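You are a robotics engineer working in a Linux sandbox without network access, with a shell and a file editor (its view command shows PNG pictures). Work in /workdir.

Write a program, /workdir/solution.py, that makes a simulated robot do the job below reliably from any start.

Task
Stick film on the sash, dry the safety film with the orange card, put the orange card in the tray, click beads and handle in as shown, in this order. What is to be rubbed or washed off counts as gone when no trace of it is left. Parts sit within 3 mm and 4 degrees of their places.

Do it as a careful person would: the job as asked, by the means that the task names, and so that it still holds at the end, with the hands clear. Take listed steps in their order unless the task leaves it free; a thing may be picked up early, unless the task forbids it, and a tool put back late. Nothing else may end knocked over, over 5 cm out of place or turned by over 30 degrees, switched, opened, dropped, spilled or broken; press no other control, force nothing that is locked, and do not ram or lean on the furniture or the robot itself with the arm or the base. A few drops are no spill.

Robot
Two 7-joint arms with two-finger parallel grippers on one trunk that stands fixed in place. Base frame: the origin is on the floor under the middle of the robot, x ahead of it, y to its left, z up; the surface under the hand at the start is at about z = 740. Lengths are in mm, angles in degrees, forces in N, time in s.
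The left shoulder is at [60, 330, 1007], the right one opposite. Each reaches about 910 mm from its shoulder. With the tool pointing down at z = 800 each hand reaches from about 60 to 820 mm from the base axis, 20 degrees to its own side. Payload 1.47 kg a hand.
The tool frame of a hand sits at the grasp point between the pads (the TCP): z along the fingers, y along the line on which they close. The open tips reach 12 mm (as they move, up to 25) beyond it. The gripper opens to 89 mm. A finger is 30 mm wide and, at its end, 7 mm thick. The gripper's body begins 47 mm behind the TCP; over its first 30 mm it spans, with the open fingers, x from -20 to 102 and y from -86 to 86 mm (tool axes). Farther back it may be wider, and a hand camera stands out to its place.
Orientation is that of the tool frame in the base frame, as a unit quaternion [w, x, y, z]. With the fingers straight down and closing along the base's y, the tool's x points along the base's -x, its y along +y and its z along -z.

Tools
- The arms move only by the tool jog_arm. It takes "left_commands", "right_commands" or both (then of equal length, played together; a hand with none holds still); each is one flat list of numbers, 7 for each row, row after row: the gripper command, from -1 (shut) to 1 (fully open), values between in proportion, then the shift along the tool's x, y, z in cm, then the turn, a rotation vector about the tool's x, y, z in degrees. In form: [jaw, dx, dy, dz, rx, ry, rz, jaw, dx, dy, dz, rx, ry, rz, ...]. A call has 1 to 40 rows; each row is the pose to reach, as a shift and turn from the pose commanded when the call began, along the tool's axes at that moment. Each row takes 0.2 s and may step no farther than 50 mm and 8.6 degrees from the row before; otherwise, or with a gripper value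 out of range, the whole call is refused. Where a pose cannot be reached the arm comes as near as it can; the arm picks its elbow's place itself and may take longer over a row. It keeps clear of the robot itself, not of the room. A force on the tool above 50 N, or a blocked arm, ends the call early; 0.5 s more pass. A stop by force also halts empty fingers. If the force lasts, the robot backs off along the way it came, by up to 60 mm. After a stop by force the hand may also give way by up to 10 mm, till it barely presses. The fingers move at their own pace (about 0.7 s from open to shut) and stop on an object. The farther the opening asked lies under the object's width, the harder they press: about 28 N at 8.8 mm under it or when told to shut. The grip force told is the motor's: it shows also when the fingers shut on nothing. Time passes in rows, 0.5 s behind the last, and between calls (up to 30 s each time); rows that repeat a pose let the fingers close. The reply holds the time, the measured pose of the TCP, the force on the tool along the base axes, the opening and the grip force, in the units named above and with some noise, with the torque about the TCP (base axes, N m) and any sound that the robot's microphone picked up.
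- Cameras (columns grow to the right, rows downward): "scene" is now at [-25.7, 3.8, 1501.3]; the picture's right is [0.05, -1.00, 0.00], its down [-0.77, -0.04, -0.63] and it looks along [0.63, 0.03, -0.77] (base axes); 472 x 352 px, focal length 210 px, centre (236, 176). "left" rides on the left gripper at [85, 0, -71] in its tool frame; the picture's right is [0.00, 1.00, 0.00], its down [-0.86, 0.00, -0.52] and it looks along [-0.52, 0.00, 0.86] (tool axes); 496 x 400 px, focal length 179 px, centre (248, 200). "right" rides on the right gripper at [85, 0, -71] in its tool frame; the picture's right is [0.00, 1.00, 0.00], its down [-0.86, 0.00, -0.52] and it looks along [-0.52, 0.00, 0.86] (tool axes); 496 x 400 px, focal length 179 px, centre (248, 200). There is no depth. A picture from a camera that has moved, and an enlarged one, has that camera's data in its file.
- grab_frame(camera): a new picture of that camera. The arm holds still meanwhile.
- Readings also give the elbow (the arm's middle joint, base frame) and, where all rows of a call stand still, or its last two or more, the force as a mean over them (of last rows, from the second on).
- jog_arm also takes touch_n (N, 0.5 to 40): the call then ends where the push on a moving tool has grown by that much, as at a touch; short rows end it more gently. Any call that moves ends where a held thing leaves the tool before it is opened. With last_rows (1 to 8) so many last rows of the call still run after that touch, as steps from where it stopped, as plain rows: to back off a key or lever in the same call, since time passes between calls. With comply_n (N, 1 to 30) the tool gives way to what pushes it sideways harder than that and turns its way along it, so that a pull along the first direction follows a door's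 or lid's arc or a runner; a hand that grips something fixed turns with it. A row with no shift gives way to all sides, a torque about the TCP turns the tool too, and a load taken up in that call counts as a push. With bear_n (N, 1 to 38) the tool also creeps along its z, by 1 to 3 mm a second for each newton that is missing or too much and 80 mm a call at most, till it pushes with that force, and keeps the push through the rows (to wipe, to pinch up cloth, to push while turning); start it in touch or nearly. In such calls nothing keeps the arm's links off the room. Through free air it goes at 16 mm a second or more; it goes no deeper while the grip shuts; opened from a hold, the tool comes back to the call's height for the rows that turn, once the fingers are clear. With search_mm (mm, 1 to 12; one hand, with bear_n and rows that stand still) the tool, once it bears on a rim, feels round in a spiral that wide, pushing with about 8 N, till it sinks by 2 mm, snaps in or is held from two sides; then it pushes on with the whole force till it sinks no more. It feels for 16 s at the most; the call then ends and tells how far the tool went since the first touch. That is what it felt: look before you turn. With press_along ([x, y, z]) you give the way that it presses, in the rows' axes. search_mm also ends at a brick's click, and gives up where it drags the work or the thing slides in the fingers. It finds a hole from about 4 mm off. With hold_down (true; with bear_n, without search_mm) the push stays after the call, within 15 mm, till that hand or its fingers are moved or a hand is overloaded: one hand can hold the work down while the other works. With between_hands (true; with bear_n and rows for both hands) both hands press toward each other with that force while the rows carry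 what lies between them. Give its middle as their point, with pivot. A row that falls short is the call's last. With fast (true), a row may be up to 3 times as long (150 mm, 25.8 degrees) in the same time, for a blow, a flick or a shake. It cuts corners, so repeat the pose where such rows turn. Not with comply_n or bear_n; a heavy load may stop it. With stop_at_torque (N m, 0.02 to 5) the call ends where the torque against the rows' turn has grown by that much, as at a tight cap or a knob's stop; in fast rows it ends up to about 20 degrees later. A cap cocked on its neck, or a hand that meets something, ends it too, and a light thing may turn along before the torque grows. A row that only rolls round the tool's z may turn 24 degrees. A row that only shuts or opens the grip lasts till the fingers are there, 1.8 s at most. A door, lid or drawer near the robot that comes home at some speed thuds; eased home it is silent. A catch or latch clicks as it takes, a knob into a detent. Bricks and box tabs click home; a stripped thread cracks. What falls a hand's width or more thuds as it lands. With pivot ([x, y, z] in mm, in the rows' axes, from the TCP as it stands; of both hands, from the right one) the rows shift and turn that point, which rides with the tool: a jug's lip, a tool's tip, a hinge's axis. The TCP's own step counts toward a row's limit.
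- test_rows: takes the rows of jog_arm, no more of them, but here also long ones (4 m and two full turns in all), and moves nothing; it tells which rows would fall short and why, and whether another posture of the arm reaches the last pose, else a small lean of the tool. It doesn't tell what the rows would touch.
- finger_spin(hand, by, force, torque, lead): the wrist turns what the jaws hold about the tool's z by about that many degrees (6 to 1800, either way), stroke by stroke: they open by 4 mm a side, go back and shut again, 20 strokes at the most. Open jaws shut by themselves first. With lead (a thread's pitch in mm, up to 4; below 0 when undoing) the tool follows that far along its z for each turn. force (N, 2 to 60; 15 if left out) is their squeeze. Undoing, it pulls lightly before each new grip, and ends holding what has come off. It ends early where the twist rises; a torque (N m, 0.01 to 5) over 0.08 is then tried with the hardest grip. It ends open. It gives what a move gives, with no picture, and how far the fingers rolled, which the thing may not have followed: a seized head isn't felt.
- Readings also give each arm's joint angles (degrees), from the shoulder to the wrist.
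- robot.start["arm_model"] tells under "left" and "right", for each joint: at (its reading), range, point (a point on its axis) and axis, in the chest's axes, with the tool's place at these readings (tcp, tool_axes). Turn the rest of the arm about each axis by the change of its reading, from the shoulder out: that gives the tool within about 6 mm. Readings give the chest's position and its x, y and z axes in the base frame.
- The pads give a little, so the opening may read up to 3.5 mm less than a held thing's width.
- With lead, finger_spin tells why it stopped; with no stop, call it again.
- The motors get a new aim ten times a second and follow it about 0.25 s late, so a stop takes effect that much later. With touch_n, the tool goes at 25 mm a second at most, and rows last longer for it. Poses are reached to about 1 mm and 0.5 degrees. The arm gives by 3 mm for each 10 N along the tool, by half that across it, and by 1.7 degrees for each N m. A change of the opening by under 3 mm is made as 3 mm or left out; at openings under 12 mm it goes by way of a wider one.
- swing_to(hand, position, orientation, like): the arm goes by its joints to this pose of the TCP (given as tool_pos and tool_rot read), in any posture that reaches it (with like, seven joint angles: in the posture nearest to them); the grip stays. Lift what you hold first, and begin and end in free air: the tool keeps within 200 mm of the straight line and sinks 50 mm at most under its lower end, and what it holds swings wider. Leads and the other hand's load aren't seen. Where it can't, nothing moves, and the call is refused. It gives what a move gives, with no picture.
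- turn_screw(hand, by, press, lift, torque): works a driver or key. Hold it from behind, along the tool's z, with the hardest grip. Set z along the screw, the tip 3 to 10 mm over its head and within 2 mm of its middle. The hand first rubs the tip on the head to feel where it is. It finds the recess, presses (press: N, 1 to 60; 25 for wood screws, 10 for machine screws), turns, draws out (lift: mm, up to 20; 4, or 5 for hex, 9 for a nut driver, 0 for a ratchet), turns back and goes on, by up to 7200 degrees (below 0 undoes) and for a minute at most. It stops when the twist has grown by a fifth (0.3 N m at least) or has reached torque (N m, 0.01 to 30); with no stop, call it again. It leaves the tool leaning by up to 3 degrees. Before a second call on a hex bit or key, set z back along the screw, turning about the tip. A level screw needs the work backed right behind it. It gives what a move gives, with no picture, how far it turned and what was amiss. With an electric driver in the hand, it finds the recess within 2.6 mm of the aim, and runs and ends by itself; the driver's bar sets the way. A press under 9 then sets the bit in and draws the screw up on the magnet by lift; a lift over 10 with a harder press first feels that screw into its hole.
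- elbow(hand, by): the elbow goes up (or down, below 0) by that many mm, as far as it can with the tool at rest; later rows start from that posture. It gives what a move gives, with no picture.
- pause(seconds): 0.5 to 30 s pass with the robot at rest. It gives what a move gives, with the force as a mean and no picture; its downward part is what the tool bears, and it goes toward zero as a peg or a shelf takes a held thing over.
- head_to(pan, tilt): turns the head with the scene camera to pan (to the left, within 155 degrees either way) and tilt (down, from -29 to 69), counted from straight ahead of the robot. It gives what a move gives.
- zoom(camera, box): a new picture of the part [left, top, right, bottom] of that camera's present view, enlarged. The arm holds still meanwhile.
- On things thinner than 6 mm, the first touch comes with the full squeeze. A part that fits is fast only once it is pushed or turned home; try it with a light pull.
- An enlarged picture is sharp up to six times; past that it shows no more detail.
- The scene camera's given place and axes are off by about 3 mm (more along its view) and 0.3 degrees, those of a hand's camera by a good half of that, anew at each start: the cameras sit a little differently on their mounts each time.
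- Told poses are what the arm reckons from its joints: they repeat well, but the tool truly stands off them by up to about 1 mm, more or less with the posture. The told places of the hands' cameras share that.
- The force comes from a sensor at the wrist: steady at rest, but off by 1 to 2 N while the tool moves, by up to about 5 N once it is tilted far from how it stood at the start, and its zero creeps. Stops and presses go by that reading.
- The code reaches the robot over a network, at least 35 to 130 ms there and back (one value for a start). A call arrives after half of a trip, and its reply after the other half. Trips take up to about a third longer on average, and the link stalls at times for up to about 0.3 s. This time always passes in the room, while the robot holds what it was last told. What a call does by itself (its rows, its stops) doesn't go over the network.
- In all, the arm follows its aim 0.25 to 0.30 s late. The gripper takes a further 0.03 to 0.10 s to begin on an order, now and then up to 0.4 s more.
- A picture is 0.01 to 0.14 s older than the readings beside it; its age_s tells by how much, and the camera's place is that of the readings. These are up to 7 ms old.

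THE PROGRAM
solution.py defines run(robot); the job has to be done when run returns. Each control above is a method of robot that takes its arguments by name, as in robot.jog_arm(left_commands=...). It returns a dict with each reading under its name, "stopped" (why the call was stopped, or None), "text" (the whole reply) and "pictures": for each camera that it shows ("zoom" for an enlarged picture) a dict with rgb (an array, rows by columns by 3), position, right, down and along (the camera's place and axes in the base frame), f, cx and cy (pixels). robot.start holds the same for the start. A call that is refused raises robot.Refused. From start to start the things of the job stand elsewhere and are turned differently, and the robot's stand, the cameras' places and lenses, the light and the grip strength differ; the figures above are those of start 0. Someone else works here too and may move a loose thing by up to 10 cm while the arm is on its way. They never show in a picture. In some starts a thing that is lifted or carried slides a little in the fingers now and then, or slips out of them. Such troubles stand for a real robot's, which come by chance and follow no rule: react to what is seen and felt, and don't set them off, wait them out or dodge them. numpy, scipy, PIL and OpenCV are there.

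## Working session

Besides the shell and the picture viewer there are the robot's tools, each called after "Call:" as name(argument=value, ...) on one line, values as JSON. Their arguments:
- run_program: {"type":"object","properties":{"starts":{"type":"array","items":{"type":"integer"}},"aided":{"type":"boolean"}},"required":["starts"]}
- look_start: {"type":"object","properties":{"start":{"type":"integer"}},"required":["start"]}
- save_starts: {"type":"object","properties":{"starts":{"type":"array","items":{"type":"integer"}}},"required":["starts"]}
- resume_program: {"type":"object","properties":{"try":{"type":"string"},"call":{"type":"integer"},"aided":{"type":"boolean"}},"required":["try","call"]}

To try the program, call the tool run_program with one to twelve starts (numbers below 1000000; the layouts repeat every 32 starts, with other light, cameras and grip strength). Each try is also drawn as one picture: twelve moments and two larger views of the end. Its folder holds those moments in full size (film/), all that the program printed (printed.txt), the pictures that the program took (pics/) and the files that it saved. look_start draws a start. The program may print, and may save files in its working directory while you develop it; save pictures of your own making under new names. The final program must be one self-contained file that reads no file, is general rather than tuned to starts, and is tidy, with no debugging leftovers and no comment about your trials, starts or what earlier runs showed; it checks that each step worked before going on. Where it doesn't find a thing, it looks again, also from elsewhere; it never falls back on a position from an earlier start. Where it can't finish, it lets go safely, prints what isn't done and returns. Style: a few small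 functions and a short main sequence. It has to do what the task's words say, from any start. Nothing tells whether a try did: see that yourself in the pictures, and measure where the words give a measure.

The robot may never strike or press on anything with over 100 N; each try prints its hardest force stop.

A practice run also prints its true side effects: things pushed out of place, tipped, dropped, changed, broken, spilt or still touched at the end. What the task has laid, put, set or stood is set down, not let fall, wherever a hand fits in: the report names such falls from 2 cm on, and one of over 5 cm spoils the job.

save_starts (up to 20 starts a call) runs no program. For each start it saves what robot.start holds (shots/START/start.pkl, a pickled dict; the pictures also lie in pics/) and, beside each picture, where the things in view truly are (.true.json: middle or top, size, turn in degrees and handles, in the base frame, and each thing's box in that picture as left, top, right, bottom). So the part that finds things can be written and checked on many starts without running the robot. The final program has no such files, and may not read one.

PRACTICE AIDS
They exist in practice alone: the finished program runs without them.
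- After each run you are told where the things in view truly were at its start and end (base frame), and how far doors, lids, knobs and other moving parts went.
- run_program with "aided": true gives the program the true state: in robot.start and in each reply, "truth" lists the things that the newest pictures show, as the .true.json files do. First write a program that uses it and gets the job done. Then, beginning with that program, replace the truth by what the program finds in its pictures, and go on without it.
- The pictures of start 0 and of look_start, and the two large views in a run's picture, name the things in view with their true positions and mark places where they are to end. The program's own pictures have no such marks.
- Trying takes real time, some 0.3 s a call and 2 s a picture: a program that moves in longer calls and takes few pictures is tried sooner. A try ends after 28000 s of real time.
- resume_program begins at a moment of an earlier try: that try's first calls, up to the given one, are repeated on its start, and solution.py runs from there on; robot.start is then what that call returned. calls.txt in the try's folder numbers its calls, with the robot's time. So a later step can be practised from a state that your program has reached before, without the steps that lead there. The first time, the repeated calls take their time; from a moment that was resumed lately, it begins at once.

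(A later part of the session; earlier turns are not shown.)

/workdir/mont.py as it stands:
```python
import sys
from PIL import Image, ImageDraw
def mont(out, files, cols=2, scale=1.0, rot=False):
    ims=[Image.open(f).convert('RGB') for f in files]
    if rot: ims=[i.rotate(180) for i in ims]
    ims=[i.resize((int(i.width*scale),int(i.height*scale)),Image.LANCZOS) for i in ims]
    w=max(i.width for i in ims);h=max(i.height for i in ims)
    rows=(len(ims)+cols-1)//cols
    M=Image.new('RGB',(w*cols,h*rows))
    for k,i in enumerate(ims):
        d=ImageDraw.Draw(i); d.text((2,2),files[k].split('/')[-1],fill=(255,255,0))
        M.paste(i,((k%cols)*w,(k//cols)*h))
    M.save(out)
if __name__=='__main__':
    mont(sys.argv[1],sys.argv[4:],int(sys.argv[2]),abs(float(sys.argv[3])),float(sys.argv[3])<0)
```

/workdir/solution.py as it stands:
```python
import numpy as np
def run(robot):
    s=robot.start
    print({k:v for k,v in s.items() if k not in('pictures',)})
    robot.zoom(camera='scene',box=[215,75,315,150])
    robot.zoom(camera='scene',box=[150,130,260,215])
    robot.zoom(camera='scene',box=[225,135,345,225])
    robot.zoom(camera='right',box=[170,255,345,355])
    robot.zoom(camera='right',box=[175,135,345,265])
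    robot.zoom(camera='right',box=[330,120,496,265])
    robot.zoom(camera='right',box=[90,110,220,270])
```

View /workdir/tmp/a.png

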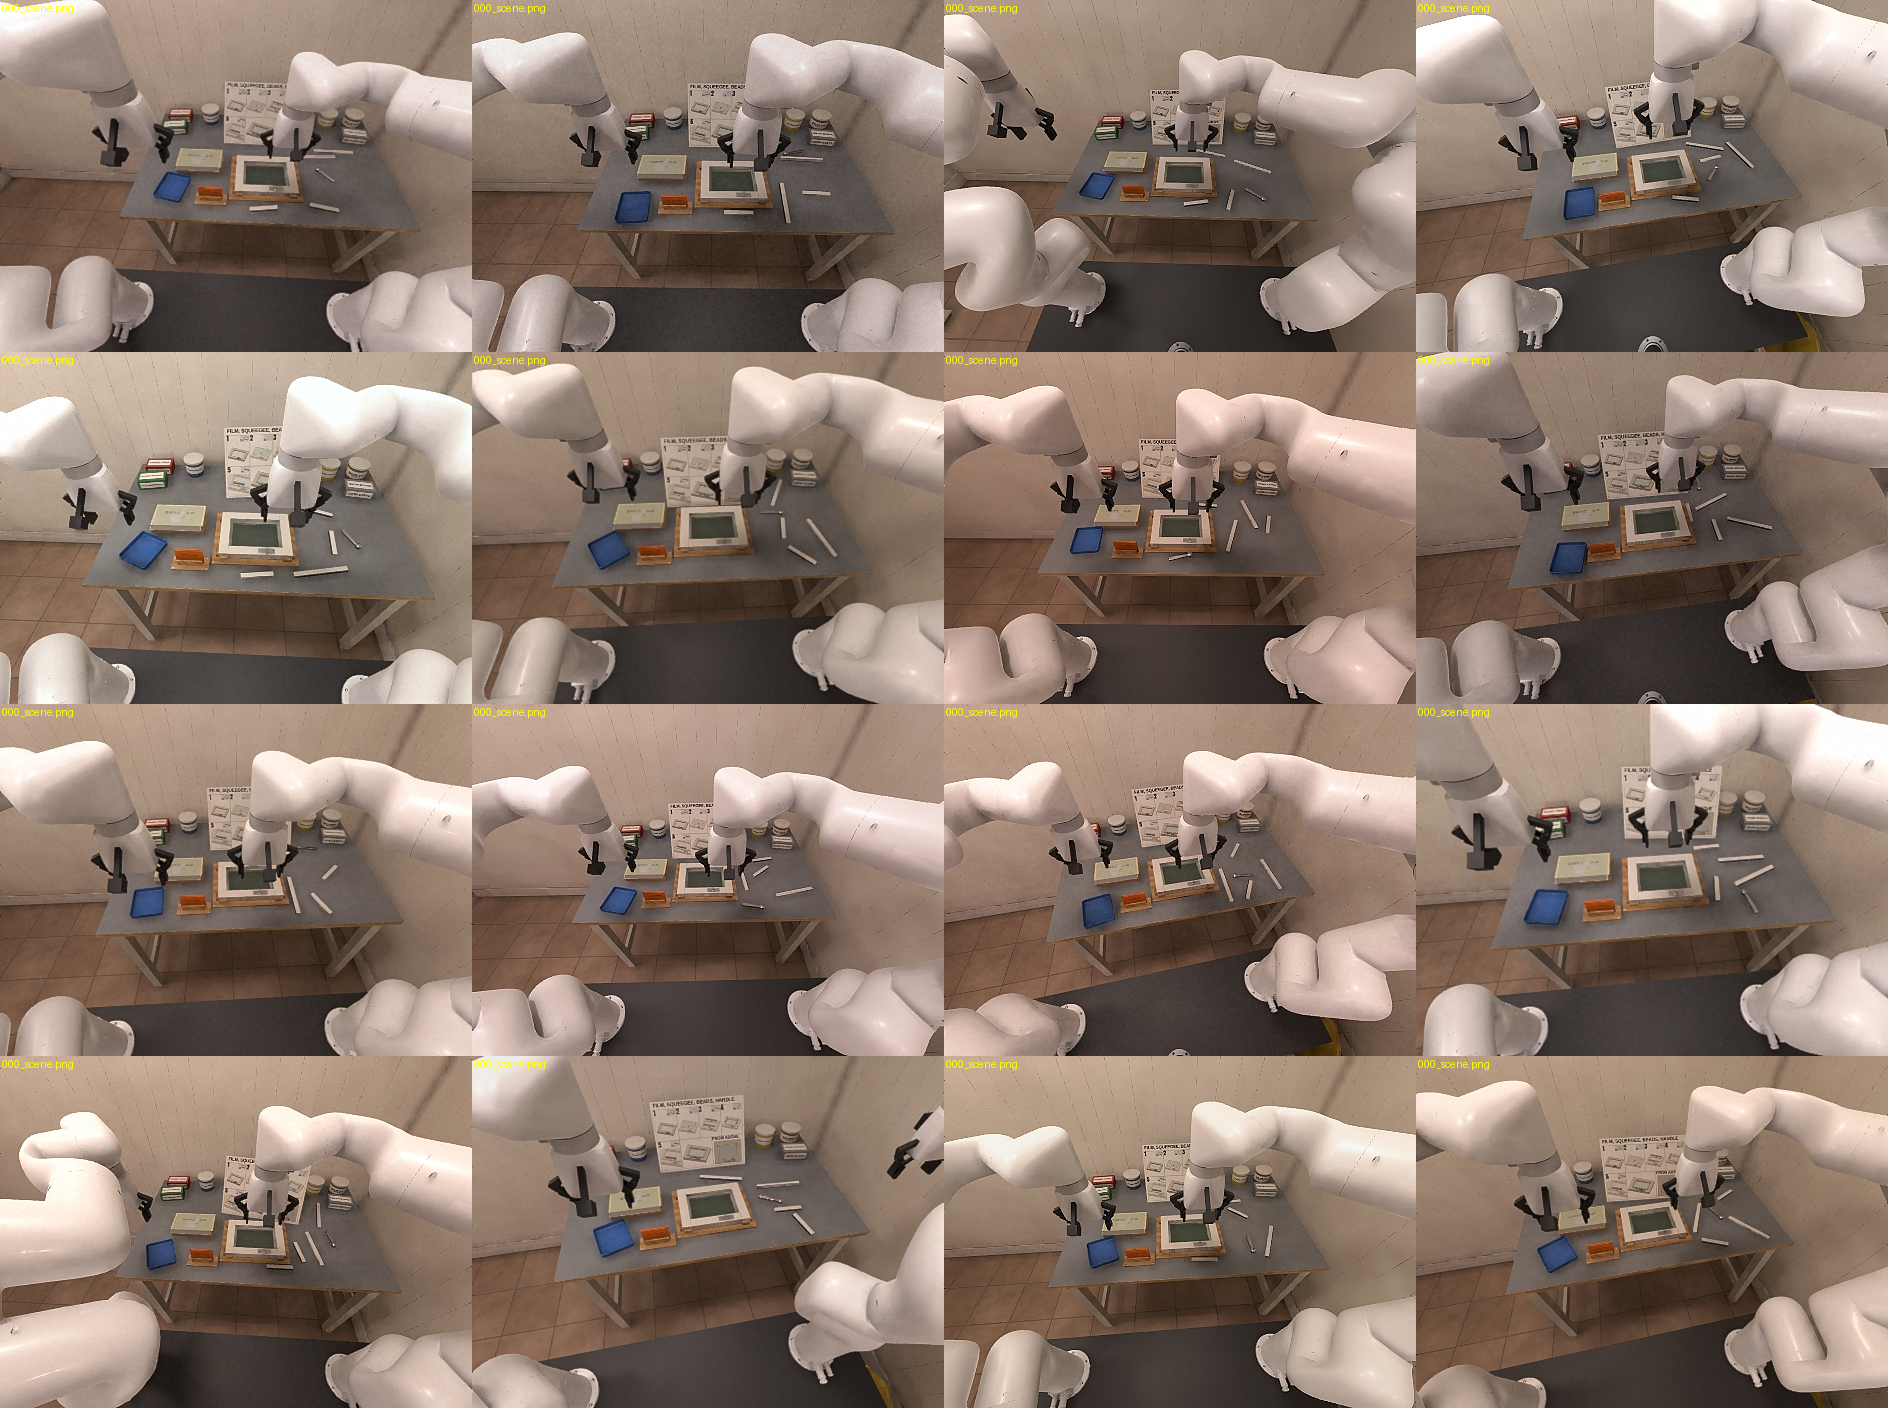

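```bash
cd /workdir; mkdir -p dev; cat > dev/lib.py <<'E'
import numpy as np, cv2
from scipy.spatial.transform import Rotation as Rot

DOWN = np.diag([-1.0, 1.0, -1.0])
def rx(a): return Rot.from_euler('x', a, degrees=True).as_matrix()
def ry(a): return Rot.from_euler('y', a, degrees=True).as_matrix()
def rz(a): return Rot.from_euler('z', a, degrees=True).as_matrix()
def V(*a): return np.array(a, float)
def quat(R):
    x, y, z, w = Rot.from_matrix(R).as_quat()
    return [float(w), float(x), float(y), float(z)]
def jaw_of(gap): return float(np.clip(2 * gap / 89.0 - 1, -1, 1))

class Arm:
    def __init__(s, robot, hand):
        s.robot, s.hand = robot, hand
        s.read(robot.start)
        s.jaw = 1.0 if s.gap > 85 else (-1.0 if s.grip > 5 else jaw_of(s.gap))
    def read(s, r):
        h = s.hand
        s.last = r
        s.p = np.array(r[h + '_tool_pos'], float)
        w, x, y, z = r[h + '_tool_rot']
        s.R = Rot.from_quat([x, y, z, w]).as_matrix()
        s.F = np.array(r[h + '_contact_force'], float)
        s.T = np.array(r[h + '_torque'], float)
        s.gap = r[h + '_finger_gap']; s.grip = r[h + '_grasp_force']
        s.q = r[h + '_joint angles']
        return r
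    def rows(s, poses, step=40., turn=8.):
        out = []; p0, R0 = s.p, s.R
        for p, R, jaw in poses:
            rv = Rot.from_matrix(R0.T @ R).as_rotvec()
            n = max(1, int(np.ceil(max(np.linalg.norm(p - p0) / step, np.degrees(np.linalg.norm(rv)) / turn))))
            for k in range(1, n + 1):
                out.append((p0 + (p - p0) * k / n, R0 @ Rot.from_rotvec(rv * k / n).as_matrix(), jaw))
            p0, R0 = p, R
        return out
    def flat(s, rows):
        f = []
        for p, R, jaw in rows:
            f += [jaw, *(s.R.T @ (p - s.p) / 10), *Rot.from_matrix(s.R.T @ R).as_rotvec(degrees=True)]
        return [float(v) for v in f]
    def play(s, rows, **kw):
        for i in range(0, len(rows), 40):
            r = s.read(s.robot.jog_arm(**{s.hand + '_commands': s.flat(rows[i:i + 40])}, **kw))
            s.jaw = rows[i:i + 40][-1][2]
            if r['stopped']: break
        return r
    def go(s, p=None, R=None, gap=None, step=40., turn=7.5, **kw):
        p = s.p if p is None else np.array(p, float)
        R = s.R if R is None else R
        jaw = s.jaw if gap is None else jaw_of(gap)
        return s.play(s.rows([(p, R, jaw)], step, turn), **kw)
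    def test(s, p, R):
        return s.robot.test_rows(**{s.hand + '_commands': s.flat([(np.array(p, float), R, s.jaw)])})
    def swing(s, p, R, like=None):
        kw = {} if like is None else {'like': [float(v) for v in like]}
        return s.read(s.robot.swing_to(hand=s.hand, position=[float(v) for v in p], orientation=quat(R), **kw))
    def say(s, tag=''):
        r = s.last
        print(tag, s.hand, 't', r['time_s'], 'p', s.p.round(1), 'rv', Rot.from_matrix(s.R @ DOWN.T).as_rotvec(degrees=True).round(1), 'F', s.F, 'T', s.T, 'gap', s.gap, s.grip, 'q', np.round(s.q).astype(int), 'stop', r['stopped'], {k: v for k, v in r.items() if not k.startswith(('left', 'right', 'chest', 'head')) and k not in ('text', 'pictures', 'truth', 'time_s', 'stopped', 'arm_model')})

def project(c, P):
    d = np.asarray(P, float) - c['position']
    z = d @ c['along']
    return np.stack([c['cx'] + c['f'] * (d @ c['right']) / z, c['cy'] + c['f'] * (d @ c['down']) / z], -1)
def cam_of(arm):
    R = arm.R
    return dict(position=arm.p + R @ V(85, 0, -71), right=R @ V(0, 1, 0), down=R @ V(-.857, 0, -.515), along=R @ V(-.515, 0, .857), f=179., cx=248., cy=200.)
def zoom_at(arm, P, half):
    c = cam_of(arm)
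    u, v = project(c, P)
    w = max(42, half * c['f'] / ((np.asarray(P, float) - c['position']) @ c['along'])); h = w * 400 / 496
    u = np.clip(u, w, 496 - w); v = np.clip(v, h, 400 - h)
    return arm.robot.zoom(camera=arm.hand, box=[int(u - w), int(v - h), int(u + w), int(v + h)])['pictures']['zoom']
def truth(r):
    for t in r.get('truth', []): print('   ', t)
E
cat > mk.sh <<'E'
#!/bin/bash
cat dev/lib.py - > solution.py
E
chmod +x mk.sh
./mk.sh <<'E'
def run(robot):
    L,Rr=Arm(robot,'left'),Arm(robot,'right')
    r=Rr.go(V(480,-450,1050),DOWN); Rr.say(); print(r['text']); print(list(r['pictures']))
    robot.zoom(camera='scene',box=[220,78,305,142])
    # leaflet
    Rr.go(V(640,-90,980),ry(-30)@DOWN); Rr.say()
    robot.grab_frame(camera='right')
    for y in (40,-45,-135,-220):
        zoom_at(Rr,V(895,y,925),65)
    for y in (40,-90,-220):
        zoom_at(Rr,V(830,y,805),80)
    # beads
    Rr.go(V(430,-338,800),DOWN); Rr.say()
    zoom_at(Rr,V(438,-338,745),70)
    Rr.go(V(438,-400,790),rz(90)@DOWN); Rr.say()
    zoom_at(Rr,V(426,-395,745),25)
    Rr.go(V(617,-383,830),DOWN); Rr.say()
    zoom_at(Rr,V(617,-383,749),70)
    Rr.go(V(560,-140,850),DOWN); Rr.say()
    zoom_at(Rr,V(502,-140,795),45)
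    zoom_at(Rr,V(650,-190,780),35)
E
```

```text
(no output)
```

Call:
run_program(starts=[0])

```text
start 0: the program ran to its end; ended at 18 s after 20 calls; force stops 0; side effects: none; picture: runs/003_start0/film.png
truly, at the start (base frame, mm): safety film middle [644.0, 210.0, 790.0], turned -90.0 degrees; orange card middle [463.0, 135.0, 785.0], turned -90.0 degrees; tray top [512.0, 312.0, 744.0], turned -102.0 degrees; long bead middle [778.0, -457.0, 745.0], turned -91.0 degrees; short bead middle [423.0, -88.0, 745.0], turned -173.0 degrees; long bead middle [735.0, -358.0, 745.0], turned -88.0 degrees; short bead middle [438.0, -338.0, 745.0], turned 168.0 degrees; sash handle middle [617.0, -383.0, 749.0], turned 42.0 degrees; small sash middle [590.0, -100.0, 773.0], turned -90.0 degrees
truly, at the end (base frame, mm): safety film middle [644.0, 210.0, 790.0], turned -90.0 degrees; orange card middle [463.0, 135.0, 785.0], turned -90.0 degrees; tray top [512.0, 312.0, 744.0], turned -102.0 degrees; long bead middle [778.0, -457.0, 745.0], turned -91.0 degrees; short bead middle [423.0, -88.0, 745.0], turned -173.0 degrees; long bead middle [735.0, -358.0, 745.0], turned -88.0 degrees; short bead middle [438.0, -338.0, 745.0], turned 168.0 degrees; sash handle middle [617.0, -383.0, 749.0], turned 42.0 degrees; small sash middle [590.0, -100.0, 773.0], turned -90.0 degrees; sash leaflet middle [910.0, -102.0, 873.0], turned -92.0 degrees
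 right t 2.4 p [ 480.3 -449.1 1049.8] rv [0.2 0.  0.3] F [0.  0.6 0.8] T [-0.06  0.    0.  ] gap 88.8 0.1 q [  64  -27  -66  111  -24   82 -176] stop None {}
time_s: 2.4
left_tool_pos: [311.3, 237.9, 1152.5]
left_tool_rot: [0.0, 0.0, 1.0, 0.0]
left_contact_force: [-0.1, 0.3, 0.2]
left_torque: [-0.04, -0.01, 0.0]
left_finger_gap: 88.8
left_grasp_force: 0.1
left_joint angles: [66.4, -44.0, -24.8, 117.7, -17.4, 103.0, -136.0]
left_elbow: [12.9, 494.2, 1250.9]
right_tool_pos: [480.3, -449.1, 1049.8]
right_tool_rot: [0.0, -0.003, 1.0, 0.002]
right_contact_force: [0.0, 0.6, 0.8]
right_torque: [-0.06, 0.0, 0.0]
right_finger_gap: 88.8
right_grasp_force: 0.1
right_joint angles: [64.2, -26.9, -66.0, 111.1, -24.5, 81.5, -175.6]
right_elbow: [54.0, -453.1, 1278.0]
right joints allow a turn about the tool's z of: [360.0, -30.0]
chest position: [0.0, 0.2, 1006.9]
chest axes: [[1.0, 0.0, 0.0], [0.0, 1.0, -0.0002], [0.0, 0.0002, 1.0]]
head pan, tilt: [2.9, 50.6]
[]
 right t 5.2 p [641.9 -91.9 978.2] rv [ -0.2 -29.7  -0.2] F [ 0.3 -0.1  0.4] T [0.03 0.06 0.01] gap 88.8 0.0 q [ 154  -24 -122  106  -51   44 -122] stop None {}
 right t 9.2 p [ 431.6 -337.3  799.4] rv [-0.1 -0.3  0. ] F [ 0.  -0.2  0.2] T [0.02 0.01 0.  ] gap 88.8 0.1 q [  88  -19  -93  148  -34   36 -156] stop None {}
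 right t 12.2 p [ 434.1 -368.5  794.8] rv [ 0.  -0.4 42.9] F [ 0.7 -0.3  0.5] T [0.04 0.09 0.  ] gap 88.8 0.0 q [  86  -90  -84  141  -85   93 -175] stop None {}
 right t 14.9 p [ 616.2 -383.5  830.2] rv [0.1 0.2 0.2] F [0.6 0.2 0.2] T [-0.04  0.11  0.  ] gap 88.8 0.0 q [ 116  -84  -84  100  -83   95 -144] stop None {}
 right t 17.8 p [ 561.5 -138.7  849. ] rv [ 0.  -0.2  0. ] F [-0.1 -0.1  0.2] T [ 0.01 -0.01  0.  ] gap 88.8 0.0 q [ 139  -81  -84  105  -80   94 -116] stop None {}
```

```bash
cd /workdir; ls runs/003_start0/pics/*.png; P=runs/003_start0/pics; python3 mont.py tmp/a.png 3 -1.2 $P/00[4-9]*.png $P/01[01]*.png;  python3 mont.py tmp/b.png 3 -1.2 $P/01[2-9]*.png $P/02*.png
```

```text
runs/003_start0/pics/000_left.png
runs/003_start0/pics/000_right.png
runs/003_start0/pics/000_scene.png
runs/003_start0/pics/002_zoom.png
runs/003_start0/pics/005_right.png
runs/003_start0/pics/006_zoom.png
runs/003_start0/pics/007_zoom.png
runs/003_start0/pics/008_zoom.png
runs/003_start0/pics/009_zoom.png
runs/003_start0/pics/010_zoom.png
runs/003_start0/pics/011_zoom.png
runs/003_start0/pics/012_zoom.png
runs/003_start0/pics/014_zoom.png
runs/003_start0/pics/017_zoom.png
runs/003_start0/pics/019_zoom.png
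runs/003_start0/pics/022_zoom.png
runs/003_start0/pics/023_zoom.png
```

View /workdir/tmp/a.png

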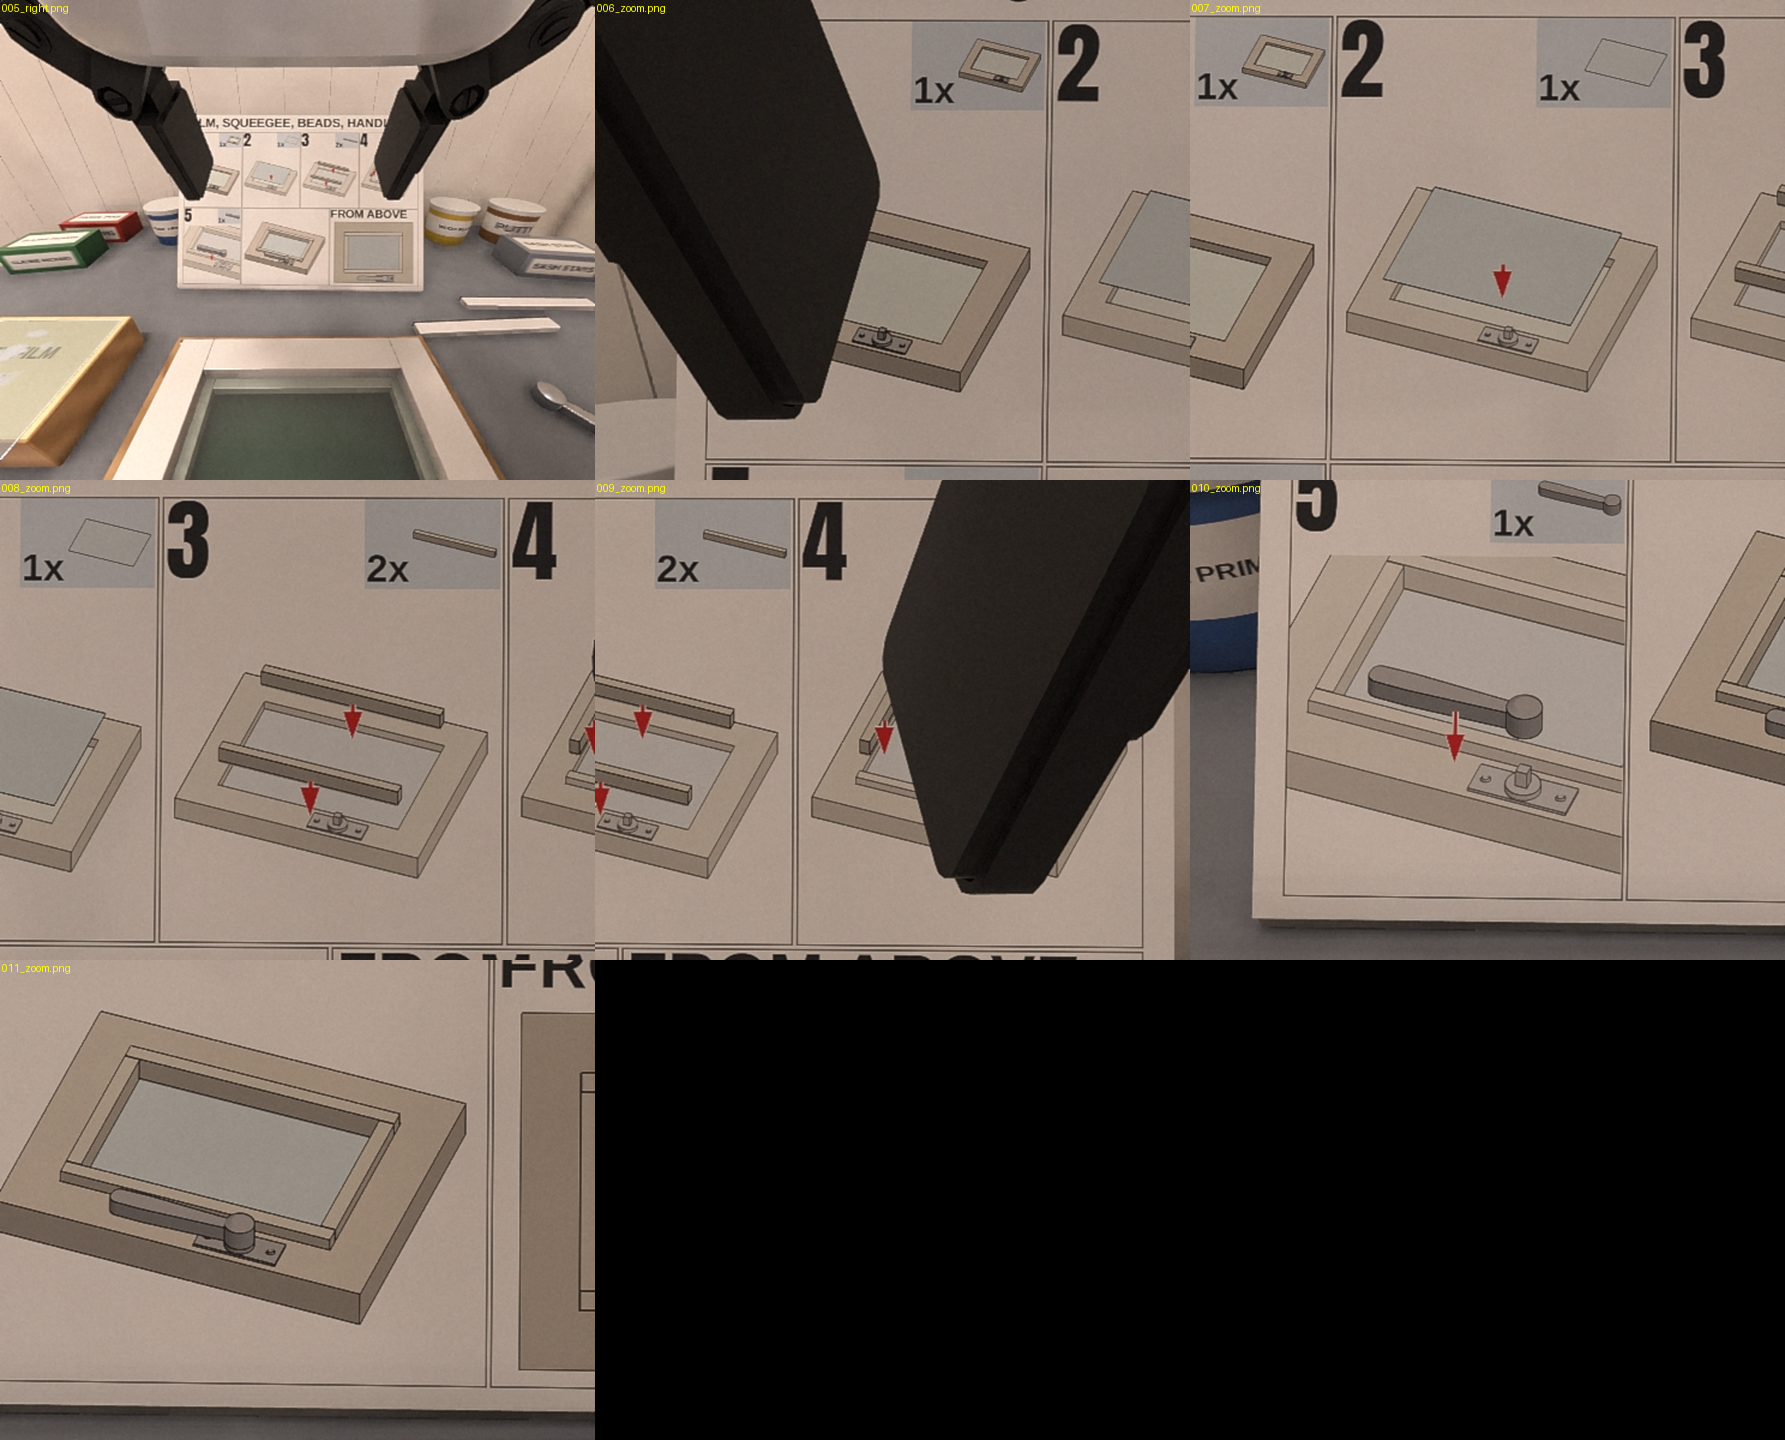

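View /workdir/tmp/b.png

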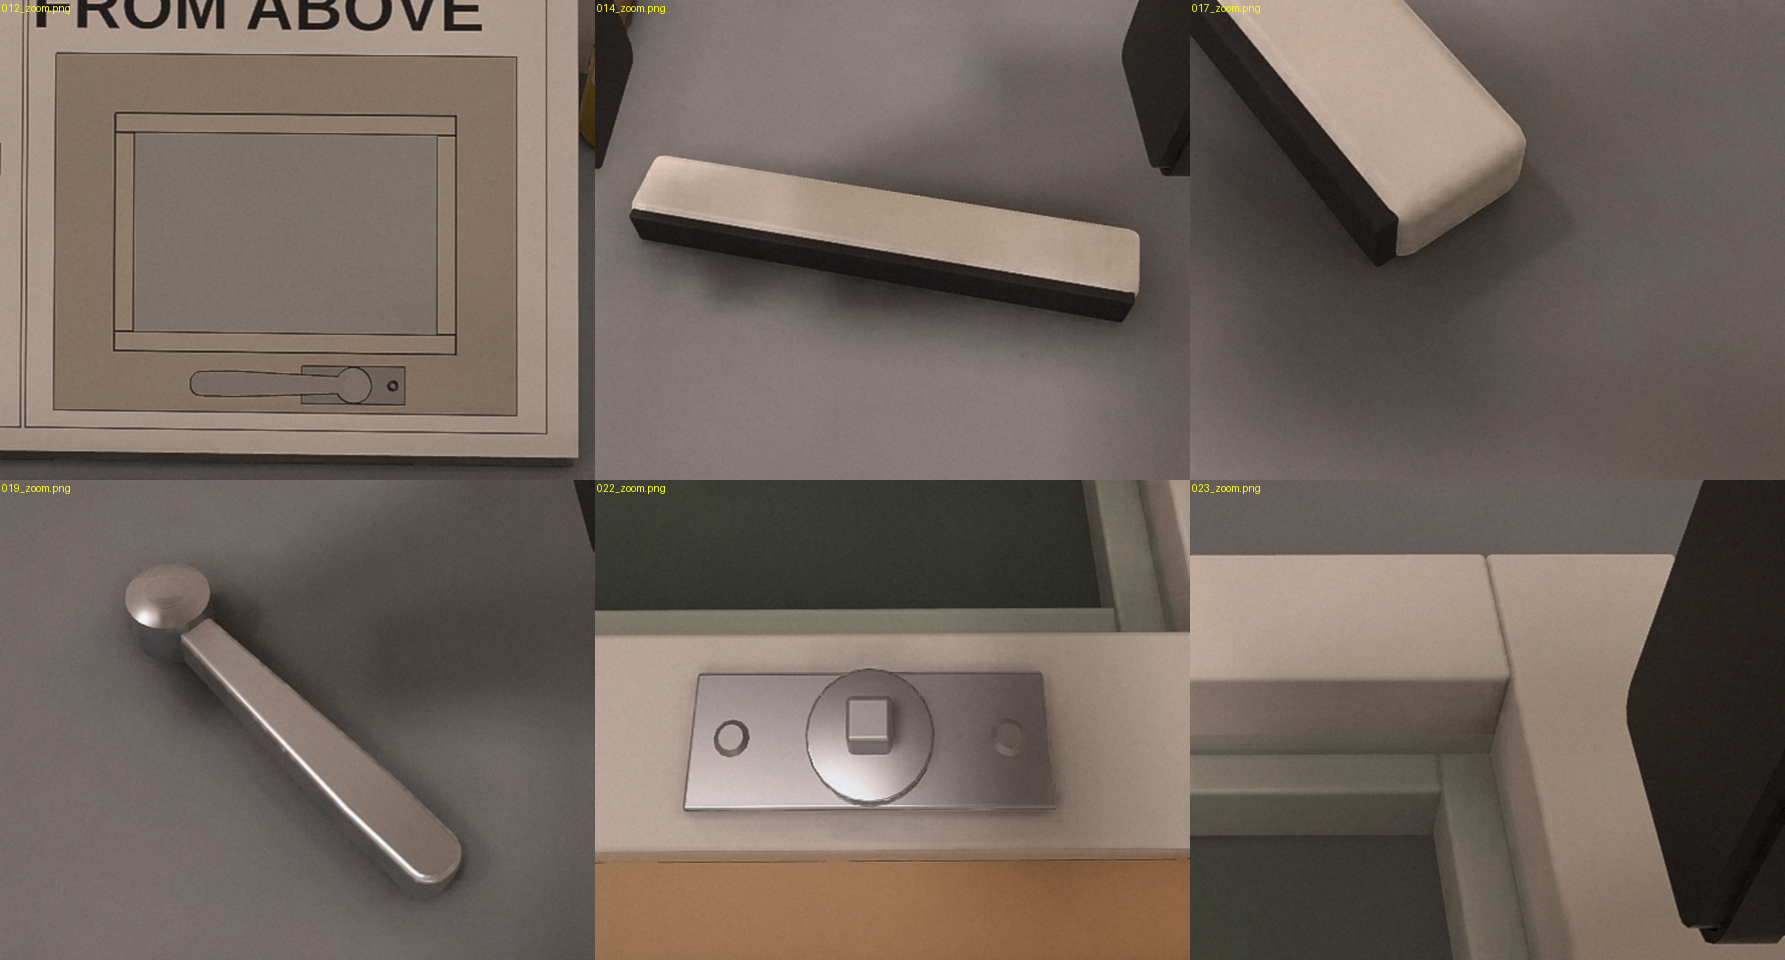

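```bash
cd /workdir; cat > dev/kin.py <<'E'

class Chain:
    def __init__(s, start, hand):
        m = start['arm_model'][hand]
        s.at, s.range = np.radians(m['at']), np.radians(m['range'])
        s.point = np.array(m['point']) + start['chest position']
        s.axis = np.array(m['axis']) / np.linalg.norm(m['axis'], axis=1)[:, None]
        s.tcp = np.array(m['tcp']) + start['chest position']
        s.R0 = Rot.from_matrix(np.array(m['tool_axes']).T).as_matrix()
    def fk(s, q):
        R, t = np.eye(3), np.zeros(3)
        P, A = np.zeros((7, 3)), np.zeros((7, 3))
        for i in range(7):
            P[i], A[i] = R @ s.point[i] + t, R @ s.axis[i]
            Ri = cv2.Rodrigues(s.axis[i] * (q[i] - s.at[i]))[0]
            t = t + R @ (s.point[i] - Ri @ s.point[i]); R = R @ Ri
        return R @ s.tcp + t, R @ s.R0, P, A
    def ik(s, p, R, q0, pref=None, n=60):
        q = np.radians(q0); lo, hi = s.range[:, 0] + .05, s.range[:, 1] - .05
        for k in range(n):
            pc, Rc, P, A = s.fk(q)
            e = np.r_[(p - pc) / 300, cv2.Rodrigues(R @ Rc.T)[0].ravel()]
            J = np.vstack([np.cross(A, pc - P).T / 300, A.T])
            Ji = J.T @ np.linalg.inv(J @ J.T + 1e-3 * np.eye(6))
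            d = Ji @ e
            if pref is not None and k < n - 15:
                d += (np.eye(7) - Ji @ J) @ (np.radians(pref) - q) * .3
            elif np.abs(e).max() < 1e-3: break
            q = np.clip(q + d * min(1, .4 / max(np.abs(d).max(), 1e-9)), lo, hi)
        return np.degrees(q), float(np.linalg.norm(e) * 300)
E
cat > t1.py <<'E'
import pickle
exec(open('dev/lib.py').read()); exec(open('dev/kin.py').read())
st=pickle.load(open('shots/0/start.pkl','rb'))
np.set_printoptions(precision=1,suppress=True,linewidth=160)
C={h:Chain(st,h) for h in('left','right')}
for h in C:
    p,R,P,A=C[h].fk(np.zeros(7)); print(h,p,'\n',R.round(2),'\n',P,'\n',A.round(2))
print(C['right'].fk(np.radians([64.2, -26.9, -66.0, 111.1, -24.5, 81.5, -175.6]))[0])
print(C['right'].fk(np.radians([154 , -24, -122 , 106 , -51 ,  44, -122]))[:2])
for s in range(16):
    st=pickle.load(open(f'shots/{s}/start.pkl','rb')); print(st['left_joint angles'],st['right_joint angles'],[round(st['pictures'][c]['f'],1) for c in ('scene','left','right')], st['pictures']['left']['rgb'].shape, st['pictures']['scene']['rgb'].shape)
E
python3 t1.py
```

```text
left [ -41.   330.  1889.1] 
 [[-1. -0. -0.]
 [ 0. -1.  0.]
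 [-0.  0.  1.]] 
 [[  60.   330.  1006.9]
 [  60.   330.  1006.9]
 [  60.   330.  1299.9]
 [ 112.5  330.  1299.9]
 [  35.   330.  1642.3]
 [  35.   330.  1642.3]
 [ -41.   330.  1739.3]] 
 [[ 0.  0. -1.]
 [ 0.  1.  0.]
 [ 0.  0. -1.]
 [ 0.  1.  0.]
 [ 0. -0. -1.]
 [ 0.  1. -0.]
 [ 0. -0. -1.]]
right [ -40.9 -330.  1889.2] 
 [[-1. -0.  0.]
 [ 0. -1. -0.]
 [ 0. -0.  1.]] 
 [[  60.  -330.  1006.9]
 [  60.  -330.  1006.9]
 [  60.  -330.  1299.8]
 [ 112.5 -330.  1299.9]
 [  34.9 -330.1 1642.4]
 [  34.9 -330.1 1642.4]
 [ -41.  -330.  1739.4]] 
 [[ 0.  0.  1.]
 [-0.  1.  0.]
 [ 0. -0.  1.]
 [-0.  1.  0.]
 [ 0. -0.  1.]
 [-0.  1.  0.]
 [ 0. -0.  1.]]
[ 479.7 -450.  1049.3]
(array([640.5, -96.6, 972.3]), array([[-0.9,  0. ,  0.5],
       [-0. ,  1. , -0. ],
       [-0.5, -0. , -0.9]]))
[66.5, -44.0, -24.8, 117.7, -17.4, 103.0, -136.0] [52.9, -9.5, -23.2, 113.9, -3.9, 74.8, -149.1] [209.9, 179.2, 179.2] (400, 496, 3) (352, 472, 3)
[76.6, -41.0, -41.7, 119.6, -25.9, 93.1, -138.7] [53.0, -17.6, -14.7, 112.8, -4.4, 84.4, -140.5] [220.0, 179.2, 179.2] (400, 496, 3) (352, 472, 3)
[-62.9, -19.9, 34.2, 105.2, 11.0, 91.5, 149.9] [25.1, 5.9, 13.4, 93.9, -1.4, 80.3, -141.3] [185.8, 179.2, 179.2] (400, 496, 3) (352, 472, 3)
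[68.3, -34.6, -27.3, 116.9, -15.1, 94.4, -135.9] [55.2, -18.2, -16.7, 104.4, -5.1, 93.1, -140.9] [195.2, 179.2, 179.2] (400, 496, 3) (352, 472, 3)
[59.7, -44.2, -42.0, 128.2, -27.6, 87.9, -152.1] [53.0, -17.1, -14.4, 113.2, -4.3, 83.4, -140.2] [244.4, 179.2, 179.2] (400, 496, 3) (352, 472, 3)
[84.5, -39.4, -46.2, 116.9, -27.3, 92.3, -135.5] [47.7, -16.7, -10.0, 113.4, -2.8, 83.1, -141.5] [217.8, 179.2, 179.2] (400, 496, 3) (352, 472, 3)
[52.0, -31.1, -27.6, 119.4, -13.8, 88.7, -151.8] [38.0, -5.9, 4.0, 102.0, 0.5, 83.9, -138.0] [200.7, 179.2, 179.2] (400, 496, 3) (352, 472, 3)
[63.5, -31.3, -24.3, 114.5, -12.4, 94.4, -138.4] [82.7, -16.8, -48.8, 112.2, -12.7, 79.4, -142.4] [203.9, 179.2, 179.2] (400, 496, 3) (352, 472, 3)
[67.7, -37.4, -27.4, 121.2, -16.3, 92.9, -135.6] [45.1, -15.5, -7.3, 113.8, -1.9, 81.6, -141.6] [223.5, 179.2, 179.2] (400, 496, 3) (352, 472, 3)
[49.8, -28.0, -32.0, 120.8, -14.4, 83.6, -157.4] [36.7, -10.7, 2.5, 109.5, 0.4, 81.2, -140.9] [190.1, 179.2, 179.2] (400, 496, 3) (352, 472, 3)
[36.8, -15.4, -11.8, 117.3, -3.2, 77.8, -154.0] [59.3, -25.5, -21.6, 121.2, -9.2, 82.8, -139.2] [195.8, 179.2, 179.2] (400, 496, 3) (352, 472, 3)
[67.5, -41.6, -25.7, 116.5, -17.1, 101.7, -135.8] [43.3, -12.9, -4.8, 106.7, -1.1, 86.1, -141.3] [236.4, 179.2, 179.2] (400, 496, 3) (352, 472, 3)
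[-63.4, -40.2, 41.0, 123.4, 25.1, 89.2, 149.8] [36.1, -8.8, 4.0, 105.2, 0.6, 83.6, -140.0] [197.7, 179.2, 179.2] (400, 496, 3) (352, 472, 3)
[41.9, -22.5, -7.9, 113.9, -3.0, 88.5, -145.2] [-42.3, -14.6, -0.4, 108.5, -0.1, 85.9, 137.3] [238.3, 179.2, 179.2] (400, 496, 3) (352, 472, 3)
[76.5, -37.5, -45.1, 125.9, -25.7, 83.2, -138.5] [53.1, -16.9, -14.3, 113.4, -4.2, 82.9, -140.3] [197.1, 179.2, 179.2] (400, 496, 3) (352, 472, 3)
[52.5, -19.8, -14.8, 111.6, -5.0, 87.5, -141.3] [78.3, -34.4, -44.2, 118.9, -23.2, 87.5, -139.4] [214.7, 179.2, 179.2] (400, 496, 3) (352, 472, 3)
```

```bash
cd /workdir; cat >> dev/kin.py <<'E'

HOME = [20., 0., 0., 105., 0., 75., 0.]
def posture(ch, p, R, seeds=None, near=None):
    best = None
    for q1, q5, q7 in seeds or [(a, b, c) for a in (20,) for b in (0, 80, -80) for c in (-120, 0, 120)]:
        q0 = np.array([q1, 0, 0, 105, q5, 75, q7], float)
        pref = q0.copy(); pref[4] = 0; pref[6] = 0
        q, e = ch.ik(np.array(p, float), R, q0, pref)
        margin = np.min(np.minimum(q - np.degrees(ch.range[:, 0]), np.degrees(ch.range[:, 1]) - q))
        cost = e * 100 + np.abs(q[[1, 2, 4]]).sum() * .3 + max(0, 30 - margin) * 5
        if near is not None: cost += np.abs(q - near).sum() * .1
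        if best is None or cost < best[0]: best = cost, q, e
    return best[1], best[2]
def sw(arm, p, R):
    if not hasattr(arm, 'ch'): arm.ch = Chain(CH, arm.hand)
    q, e = posture(arm.ch, p, R, near=np.array(arm.q))
    print('plan', q.round(), round(e, 1))
    return arm.swing(p, R, q)
E
python3 - <<'E'
import pickle,numpy as np
st=pickle.load(open('/workdir/shots/0/start.pkl','rb'))
open('/workdir/dev/ch.py','w').write('CH='+repr({k:st[k] for k in('arm_model','chest position')})+'\n')
E
cat > mk.sh <<'E'
#!/bin/bash
cat dev/lib.py dev/kin.py dev/ch.py - > solution.py
E
./mk.sh <<'E'
def run(robot):
    L,Rr=Arm(robot,'left'),Arm(robot,'right')
    c=robot.start['pictures']['scene']
    sw(L,V(400,450,1050),rz(180)@DOWN); L.say()
    P=np.array(c['position'])+600*np.array(c['along'])
    def shot(w=55):
        cc={k:np.array(v) for k,v in c.items()}
        u,v=project(cc,Rr.p-Rr.R[:,2]*70)
        robot.zoom(camera='scene',box=[int(u-w),int(v-w*.746),int(u+w),int(v+w*.746)])
    z=-np.array(c['right']); x=np.array(c['along']); R=Rot.from_matrix(np.c_[x,np.cross(z,x),z]).as_matrix()
    sw(Rr,P,R); Rr.say(); shot()
    Rr.go(gap=25); Rr.say(); shot(45)
    Rr.go(gap=0); Rr.say(); shot(45)
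    Rr.go(R=R@rz(90)); Rr.say(); shot(60)
    sw(Rr,V(600,-100,900),rz(180)@DOWN); Rr.say()
    robot.grab_frame(camera='right')
    for xy in [(600,-100),(590,-218),(590,-300)]:
        Rr.go(V(*xy,830),rz(180)@DOWN); Rr.say()
        r=Rr.go(V(*xy,735),touch_n=3); Rr.say('touch'); 
        Rr.read(robot.pause(seconds=.5)); Rr.say('pause')
        Rr.go(V(*xy,830))
    print(r['text'])
E
```

```text
(no output)
```

Call:
run_program(starts=[0])

```text
start 0: the program ran to its end; ended at 35 s after 23 calls; force stops 0; side effects: none; picture: runs/004_start0/film.png
truly, at the start (base frame, mm): safety film middle [644.0, 210.0, 790.0], turned -90.0 degrees; orange card middle [463.0, 135.0, 785.0], turned -90.0 degrees; tray top [512.0, 312.0, 744.0], turned -102.0 degrees; long bead middle [778.0, -457.0, 745.0], turned -91.0 degrees; short bead middle [423.0, -88.0, 745.0], turned -173.0 degrees; long bead middle [735.0, -358.0, 745.0], turned -88.0 degrees; short bead middle [438.0, -338.0, 745.0], turned 168.0 degrees; sash handle middle [617.0, -383.0, 749.0], turned 42.0 degrees; small sash middle [590.0, -100.0, 773.0], turned -90.0 degrees
truly, at the end (base frame, mm): safety film middle [644.0, 210.0, 790.0], turned -90.0 degrees; orange card middle [463.0, 135.0, 785.0], turned -90.0 degrees; tray top [512.0, 312.0, 744.0], turned -102.0 degrees; long bead middle [778.0, -457.0, 745.0], turned -91.0 degrees; short bead middle [423.0, -88.0, 745.0], turned -173.0 degrees; long bead middle [735.0, -358.0, 745.0], turned -88.0 degrees; short bead middle [438.0, -338.0, 745.0], turned 168.0 degrees; sash handle middle [617.0, -383.0, 749.0], turned 42.0 degrees; small sash middle [590.0, -100.0, 773.0], turned -90.0 degrees; drip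 tray middle [512.0, 312.0, 751.0], turned -102.0 degrees; sash leaflet middle [910.0, -102.0, 873.0], turned -92.0 degrees; sash stay box middle [880.0, -580.0, 766.0], turned -98.0 degrees; wood filler tub middle [1005.0, -460.0, 785.0], turned -95.0 degrees
 0.3] T [-0.02  0.03  0.  ] gap 0.0 23.1 q [ 16  23  -4 110   3  47  10] stop None {}
touch right t 25.6 p [ 591.1 -217.5  803. ] rv [  0.4  -0.2 180. ] F [ 0.  -0.4  0.5] T [0.06 0.   0.  ] gap 0.0 22.5 q [ 16  26  -4 110   3  43  10] stop stopped in row 2 (right hand): the force on the tool changed by as much as was asked; the commanded pose now lies on the row's line, as far along as the tool got {'stopped in row 2 (right hand)': "the force on the tool changed by as much as was asked; the commanded pose now lies on the row's line, as far along as the tool got"}
pause right t 26.7 p [ 591.2 -217.4  803. ] rv [  0.4  -0.2 180. ] F [-0.1 -0.6  0.7] T [0.07 0.01 0.  ] gap 0.0 22.8 q [ 16  26  -4 110   3  43  10] stop None {}
 right t 28.9 p [ 590.3 -300.   831. ] rv [  0.4  -0.2 180. ] F [ 0.2 -0.2  0.4] T [0.01 0.04 0.  ] gap 0.0 22.3 q [  9  22  -6 113   4  46   1] stop None {}
touch right t 32.5 p [ 590.  -300.2  764.5] rv [  0.2  -0.2 180. ] F [0.1 0.1 1.1] T [-0.04  0.02 -0.01] gap 0.0 22.5 q [  9  29  -6 114   5  37   0] stop stopped in row 3 (right hand): the force on the tool changed by as much as was asked; the commanded pose now lies on the row's line, as far along as the tool got {'stopped in row 3 (right hand)': "the force on the tool changed by as much as was asked; the commanded pose now lies on the row's line, as far along as the tool got"}
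pause right t 33.6 p [ 590.  -300.2  764.5] rv [  0.4  -0.2 180. ] F [ 0.1 -0.2  0.9] T [ 0.    0.05 -0.01] gap 0.0 22.5 q [  9  29  -6 114   5  37   0] stop None {}
time_s: 32.5
left_tool_pos: [400.2, 450.0, 1049.9]
left_tool_rot: [0.0, 1.0, 0.0, -0.002]
left_contact_force: [-0.2, 0.1, 0.2]
left_torque: [-0.01, -0.03, 0.0]
left_finger_gap: 88.8
left_grasp_force: 0.0
left_joint angles: [3.1, -24.3, -18.4, 125.6, -7.6, 77.9, -12.1]
left_elbow: [-14.0, 350.8, 1294.0]
right_tool_pos: [590.0, -300.2, 764.5]
right_tool_rot: [-0.001, 1.0, 0.0, -0.001]
right_contact_force: [0.1, 0.1, 1.1]
right_torque: [-0.04, 0.02, -0.01]
right_finger_gap: 0.0
right_grasp_force: 22.5
right_joint angles: [8.6, 29.0, -5.6, 114.1, 4.6, 37.3, 0.0]
right_elbow: [246.1, -306.9, 1238.0]
right joints allow a turn about the tool's z of: [210.0, -220.0]
chest position: [0.0, -0.0, 1006.9]
chest axes: [[1.0, 0.0, 0.0], [0.0, 1.0, 0.0], [0.0, 0.0, 1.0]]
head pan, tilt: [2.9, 50.6]
stopped in row 3 (right hand): the force on the tool changed by as much as was asked; the commanded pose now lies on the row's line, as far along as the tool got
```

```bash
cd /workdir; head -n 24 runs/004_start0/printed.txt | cut -c1-190; P=runs/004_start0/pics; python3 mont.py tmp/a.png 2 1.5 $P/*zoom.png; cat $P/*zoom.json
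```

```text
plan [  3. -25. -19. 126.  -8.  78. -12.] 0.1
 left t 3.3 p [ 400.3  450.  1050. ] rv [  -0.4   -0.2 -179.8] F [-0.2 -0.1  0.3] T [ 0.01 -0.03  0.  ] gap 88.8 0.0 q [  3 -24 -18 126  -8  78 -12] stop None {}
plan [ 25. -11.  -3. 150. 104.  77.  -0.] 0.3
 right t 7.0 p [ 354.7   22.4 1037.9] rv [ 48.7 -96.7  99.2] F [-0.8 -1.2  2. ] T [-0.29 -0.02 -0.11] gap 88.8 0.0 q [ 25 -11  -3 150 104  77   0] stop None {}
 right t 8.3 p [ 354.9   22.4 1037.9] rv [ 48.8 -96.9  99.2] F [-0.7 -1.5  2.3] T [-0.34 -0.02 -0.1 ] gap 24.8 0.0 q [ 25 -11  -3 150 104  77   0] stop None {}
 right t 9.7 p [ 354.9   22.4 1037.9] rv [ 48.8 -96.9  99.2] F [-0.4 -1.4  2. ] T [-0.29 -0.02 -0.05] gap 0.0 23.1 q [ 25 -11  -3 150 104  77   0] stop None {}
 right t 12.9 p [ 354.8   22.5 1037.5] rv [ 87.1 -28.7  32.7] F [-0.6 -0.9  1.7] T [-0.24 -0.01 -0.08] gap 0.0 22.9 q [ 26 -11  -4 150 105  77  90] stop None {}
plan [25. 26. -2. 94.  1. 61. 22.] 0.1
 right t 15.9 p [ 600.5 -100.3  899.9] rv [  -0.4   -0.4 -179.8] F [0.2 0.1 0. ] T [-0.02  0.03  0.  ] gap 0.0 22.5 q [26 26 -3 93  1 61 22] stop None {}
 right t 17.8 p [600.6 -99.6 831. ] rv [ -0.5  -0.5 179.7] F [0.  0.  0.2] T [-0.01  0.    0.  ] gap 0.0 22.6 q [25 31 -3 98  2 51 22] stop None {}
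touch right t 20.4 p [599.8 -99.1 790.9] rv [ -0.4  -0.5 179.7] F [ 0.1 -0.2  0.5] T [0.01 0.   0.  ] gap 0.0 22.3 q [25 34 -2 99  2 46 22] stop stopped in row 2 (right hand): the force on t
pause right t 21.5 p [599.9 -99.  791. ] rv [ -0.5  -0.5 179.7] F [ 0.1 -0.1  0.3] T [0.   0.04 0.  ] gap 0.0 21.9 q [25 34 -2 99  2 46 22] stop None {}
 right t 23.5 p [ 590.7 -217.1  831.6] rv [  -0.4    0.4 -179.9] F [0.1 0.2 0.3] T [-0.02  0.03  0.  ] gap 0.0 23.1 q [ 16  23  -4 110   3  47  10] stop None {}
touch right t 25.6 p [ 591.1 -217.5  803. ] rv [  0.4  -0.2 180. ] F [ 0.  -0.4  0.5] T [0.06 0.   0.  ] gap 0.0 22.5 q [ 16  26  -4 110   3  43  10] stop stopped in row 2 (right hand): the 
pause right t 26.7 p [ 591.2 -217.4  803. ] rv [  0.4  -0.2 180. ] F [-0.1 -0.6  0.7] T [0.07 0.01 0.  ] gap 0.0 22.8 q [ 16  26  -4 110   3  43  10] stop None {}
 right t 28.9 p [ 590.3 -300.   831. ] rv [  0.4  -0.2 180. ] F [ 0.2 -0.2  0.4] T [0.01 0.04 0.  ] gap 0.0 22.3 q [  9  22  -6 113   4  46   1] stop None {}
touch right t 32.5 p [ 590.  -300.2  764.5] rv [  0.2  -0.2 180. ] F [0.1 0.1 1.1] T [-0.04  0.02 -0.01] gap 0.0 22.5 q [  9  29  -6 114   5  37   0] stop stopped in row 3 (right hand): the 
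pause right t 33.6 p [ 590.  -300.2  764.5] rv [  0.4  -0.2 180. ] F [ 0.1 -0.2  0.9] T [ 0.    0.05 -0.01] gap 0.0 22.5 q [  9  29  -6 114   5  37   0] stop None {}
time_s: 32.5
left_tool_pos: [400.2, 450.0, 1049.9]
left_tool_rot: [0.0, 1.0, 0.0, -0.002]
left_contact_force: [-0.2, 0.1, 0.2]
left_torque: [-0.01, -0.03, 0.0]
left_finger_gap: 88.8
{"position": [-25.6, 3.8, 1501.3], "right": [0.0499, -0.9988, 0.0], "down": [-0.7719, -0.0386, -0.6345], "along": [0.6337, 0.0317, -0.7729], "f": 900.5, "cx": 133.0, "cy": 180.3, "age_s": 0.037}{"position": [-25.7, 3.8, 1501.3], "right": [0.0499, -0.9988, 0.0], "down": [-0.7719, -0.0386, -0.6346], "along": [0.6338, 0.0317, -0.7729], "f": 1100.7, "cx": 110.1, "cy": 178.6, "age_s": 0.039}{"position": [-25.7, 3.8, 1501.3], "right": [0.0499, -0.9988, 0.0], "down": [-0.7719, -0.0386, -0.6346], "along": [0.6338, 0.0317, -0.7729], "f": 1100.7, "cx": 110.1, "cy": 178.6, "age_s": 0.031}{"position": [-25.7, 3.8, 1501.3], "right": [0.0499, -0.9988, 0.0], "down": [-0.7719, -0.0386, -0.6346], "along": [0.6338, 0.0317, -0.7729], "f": 825.5, "cx": 141.6, "cy": 178.0, "age_s": 0.034}
```

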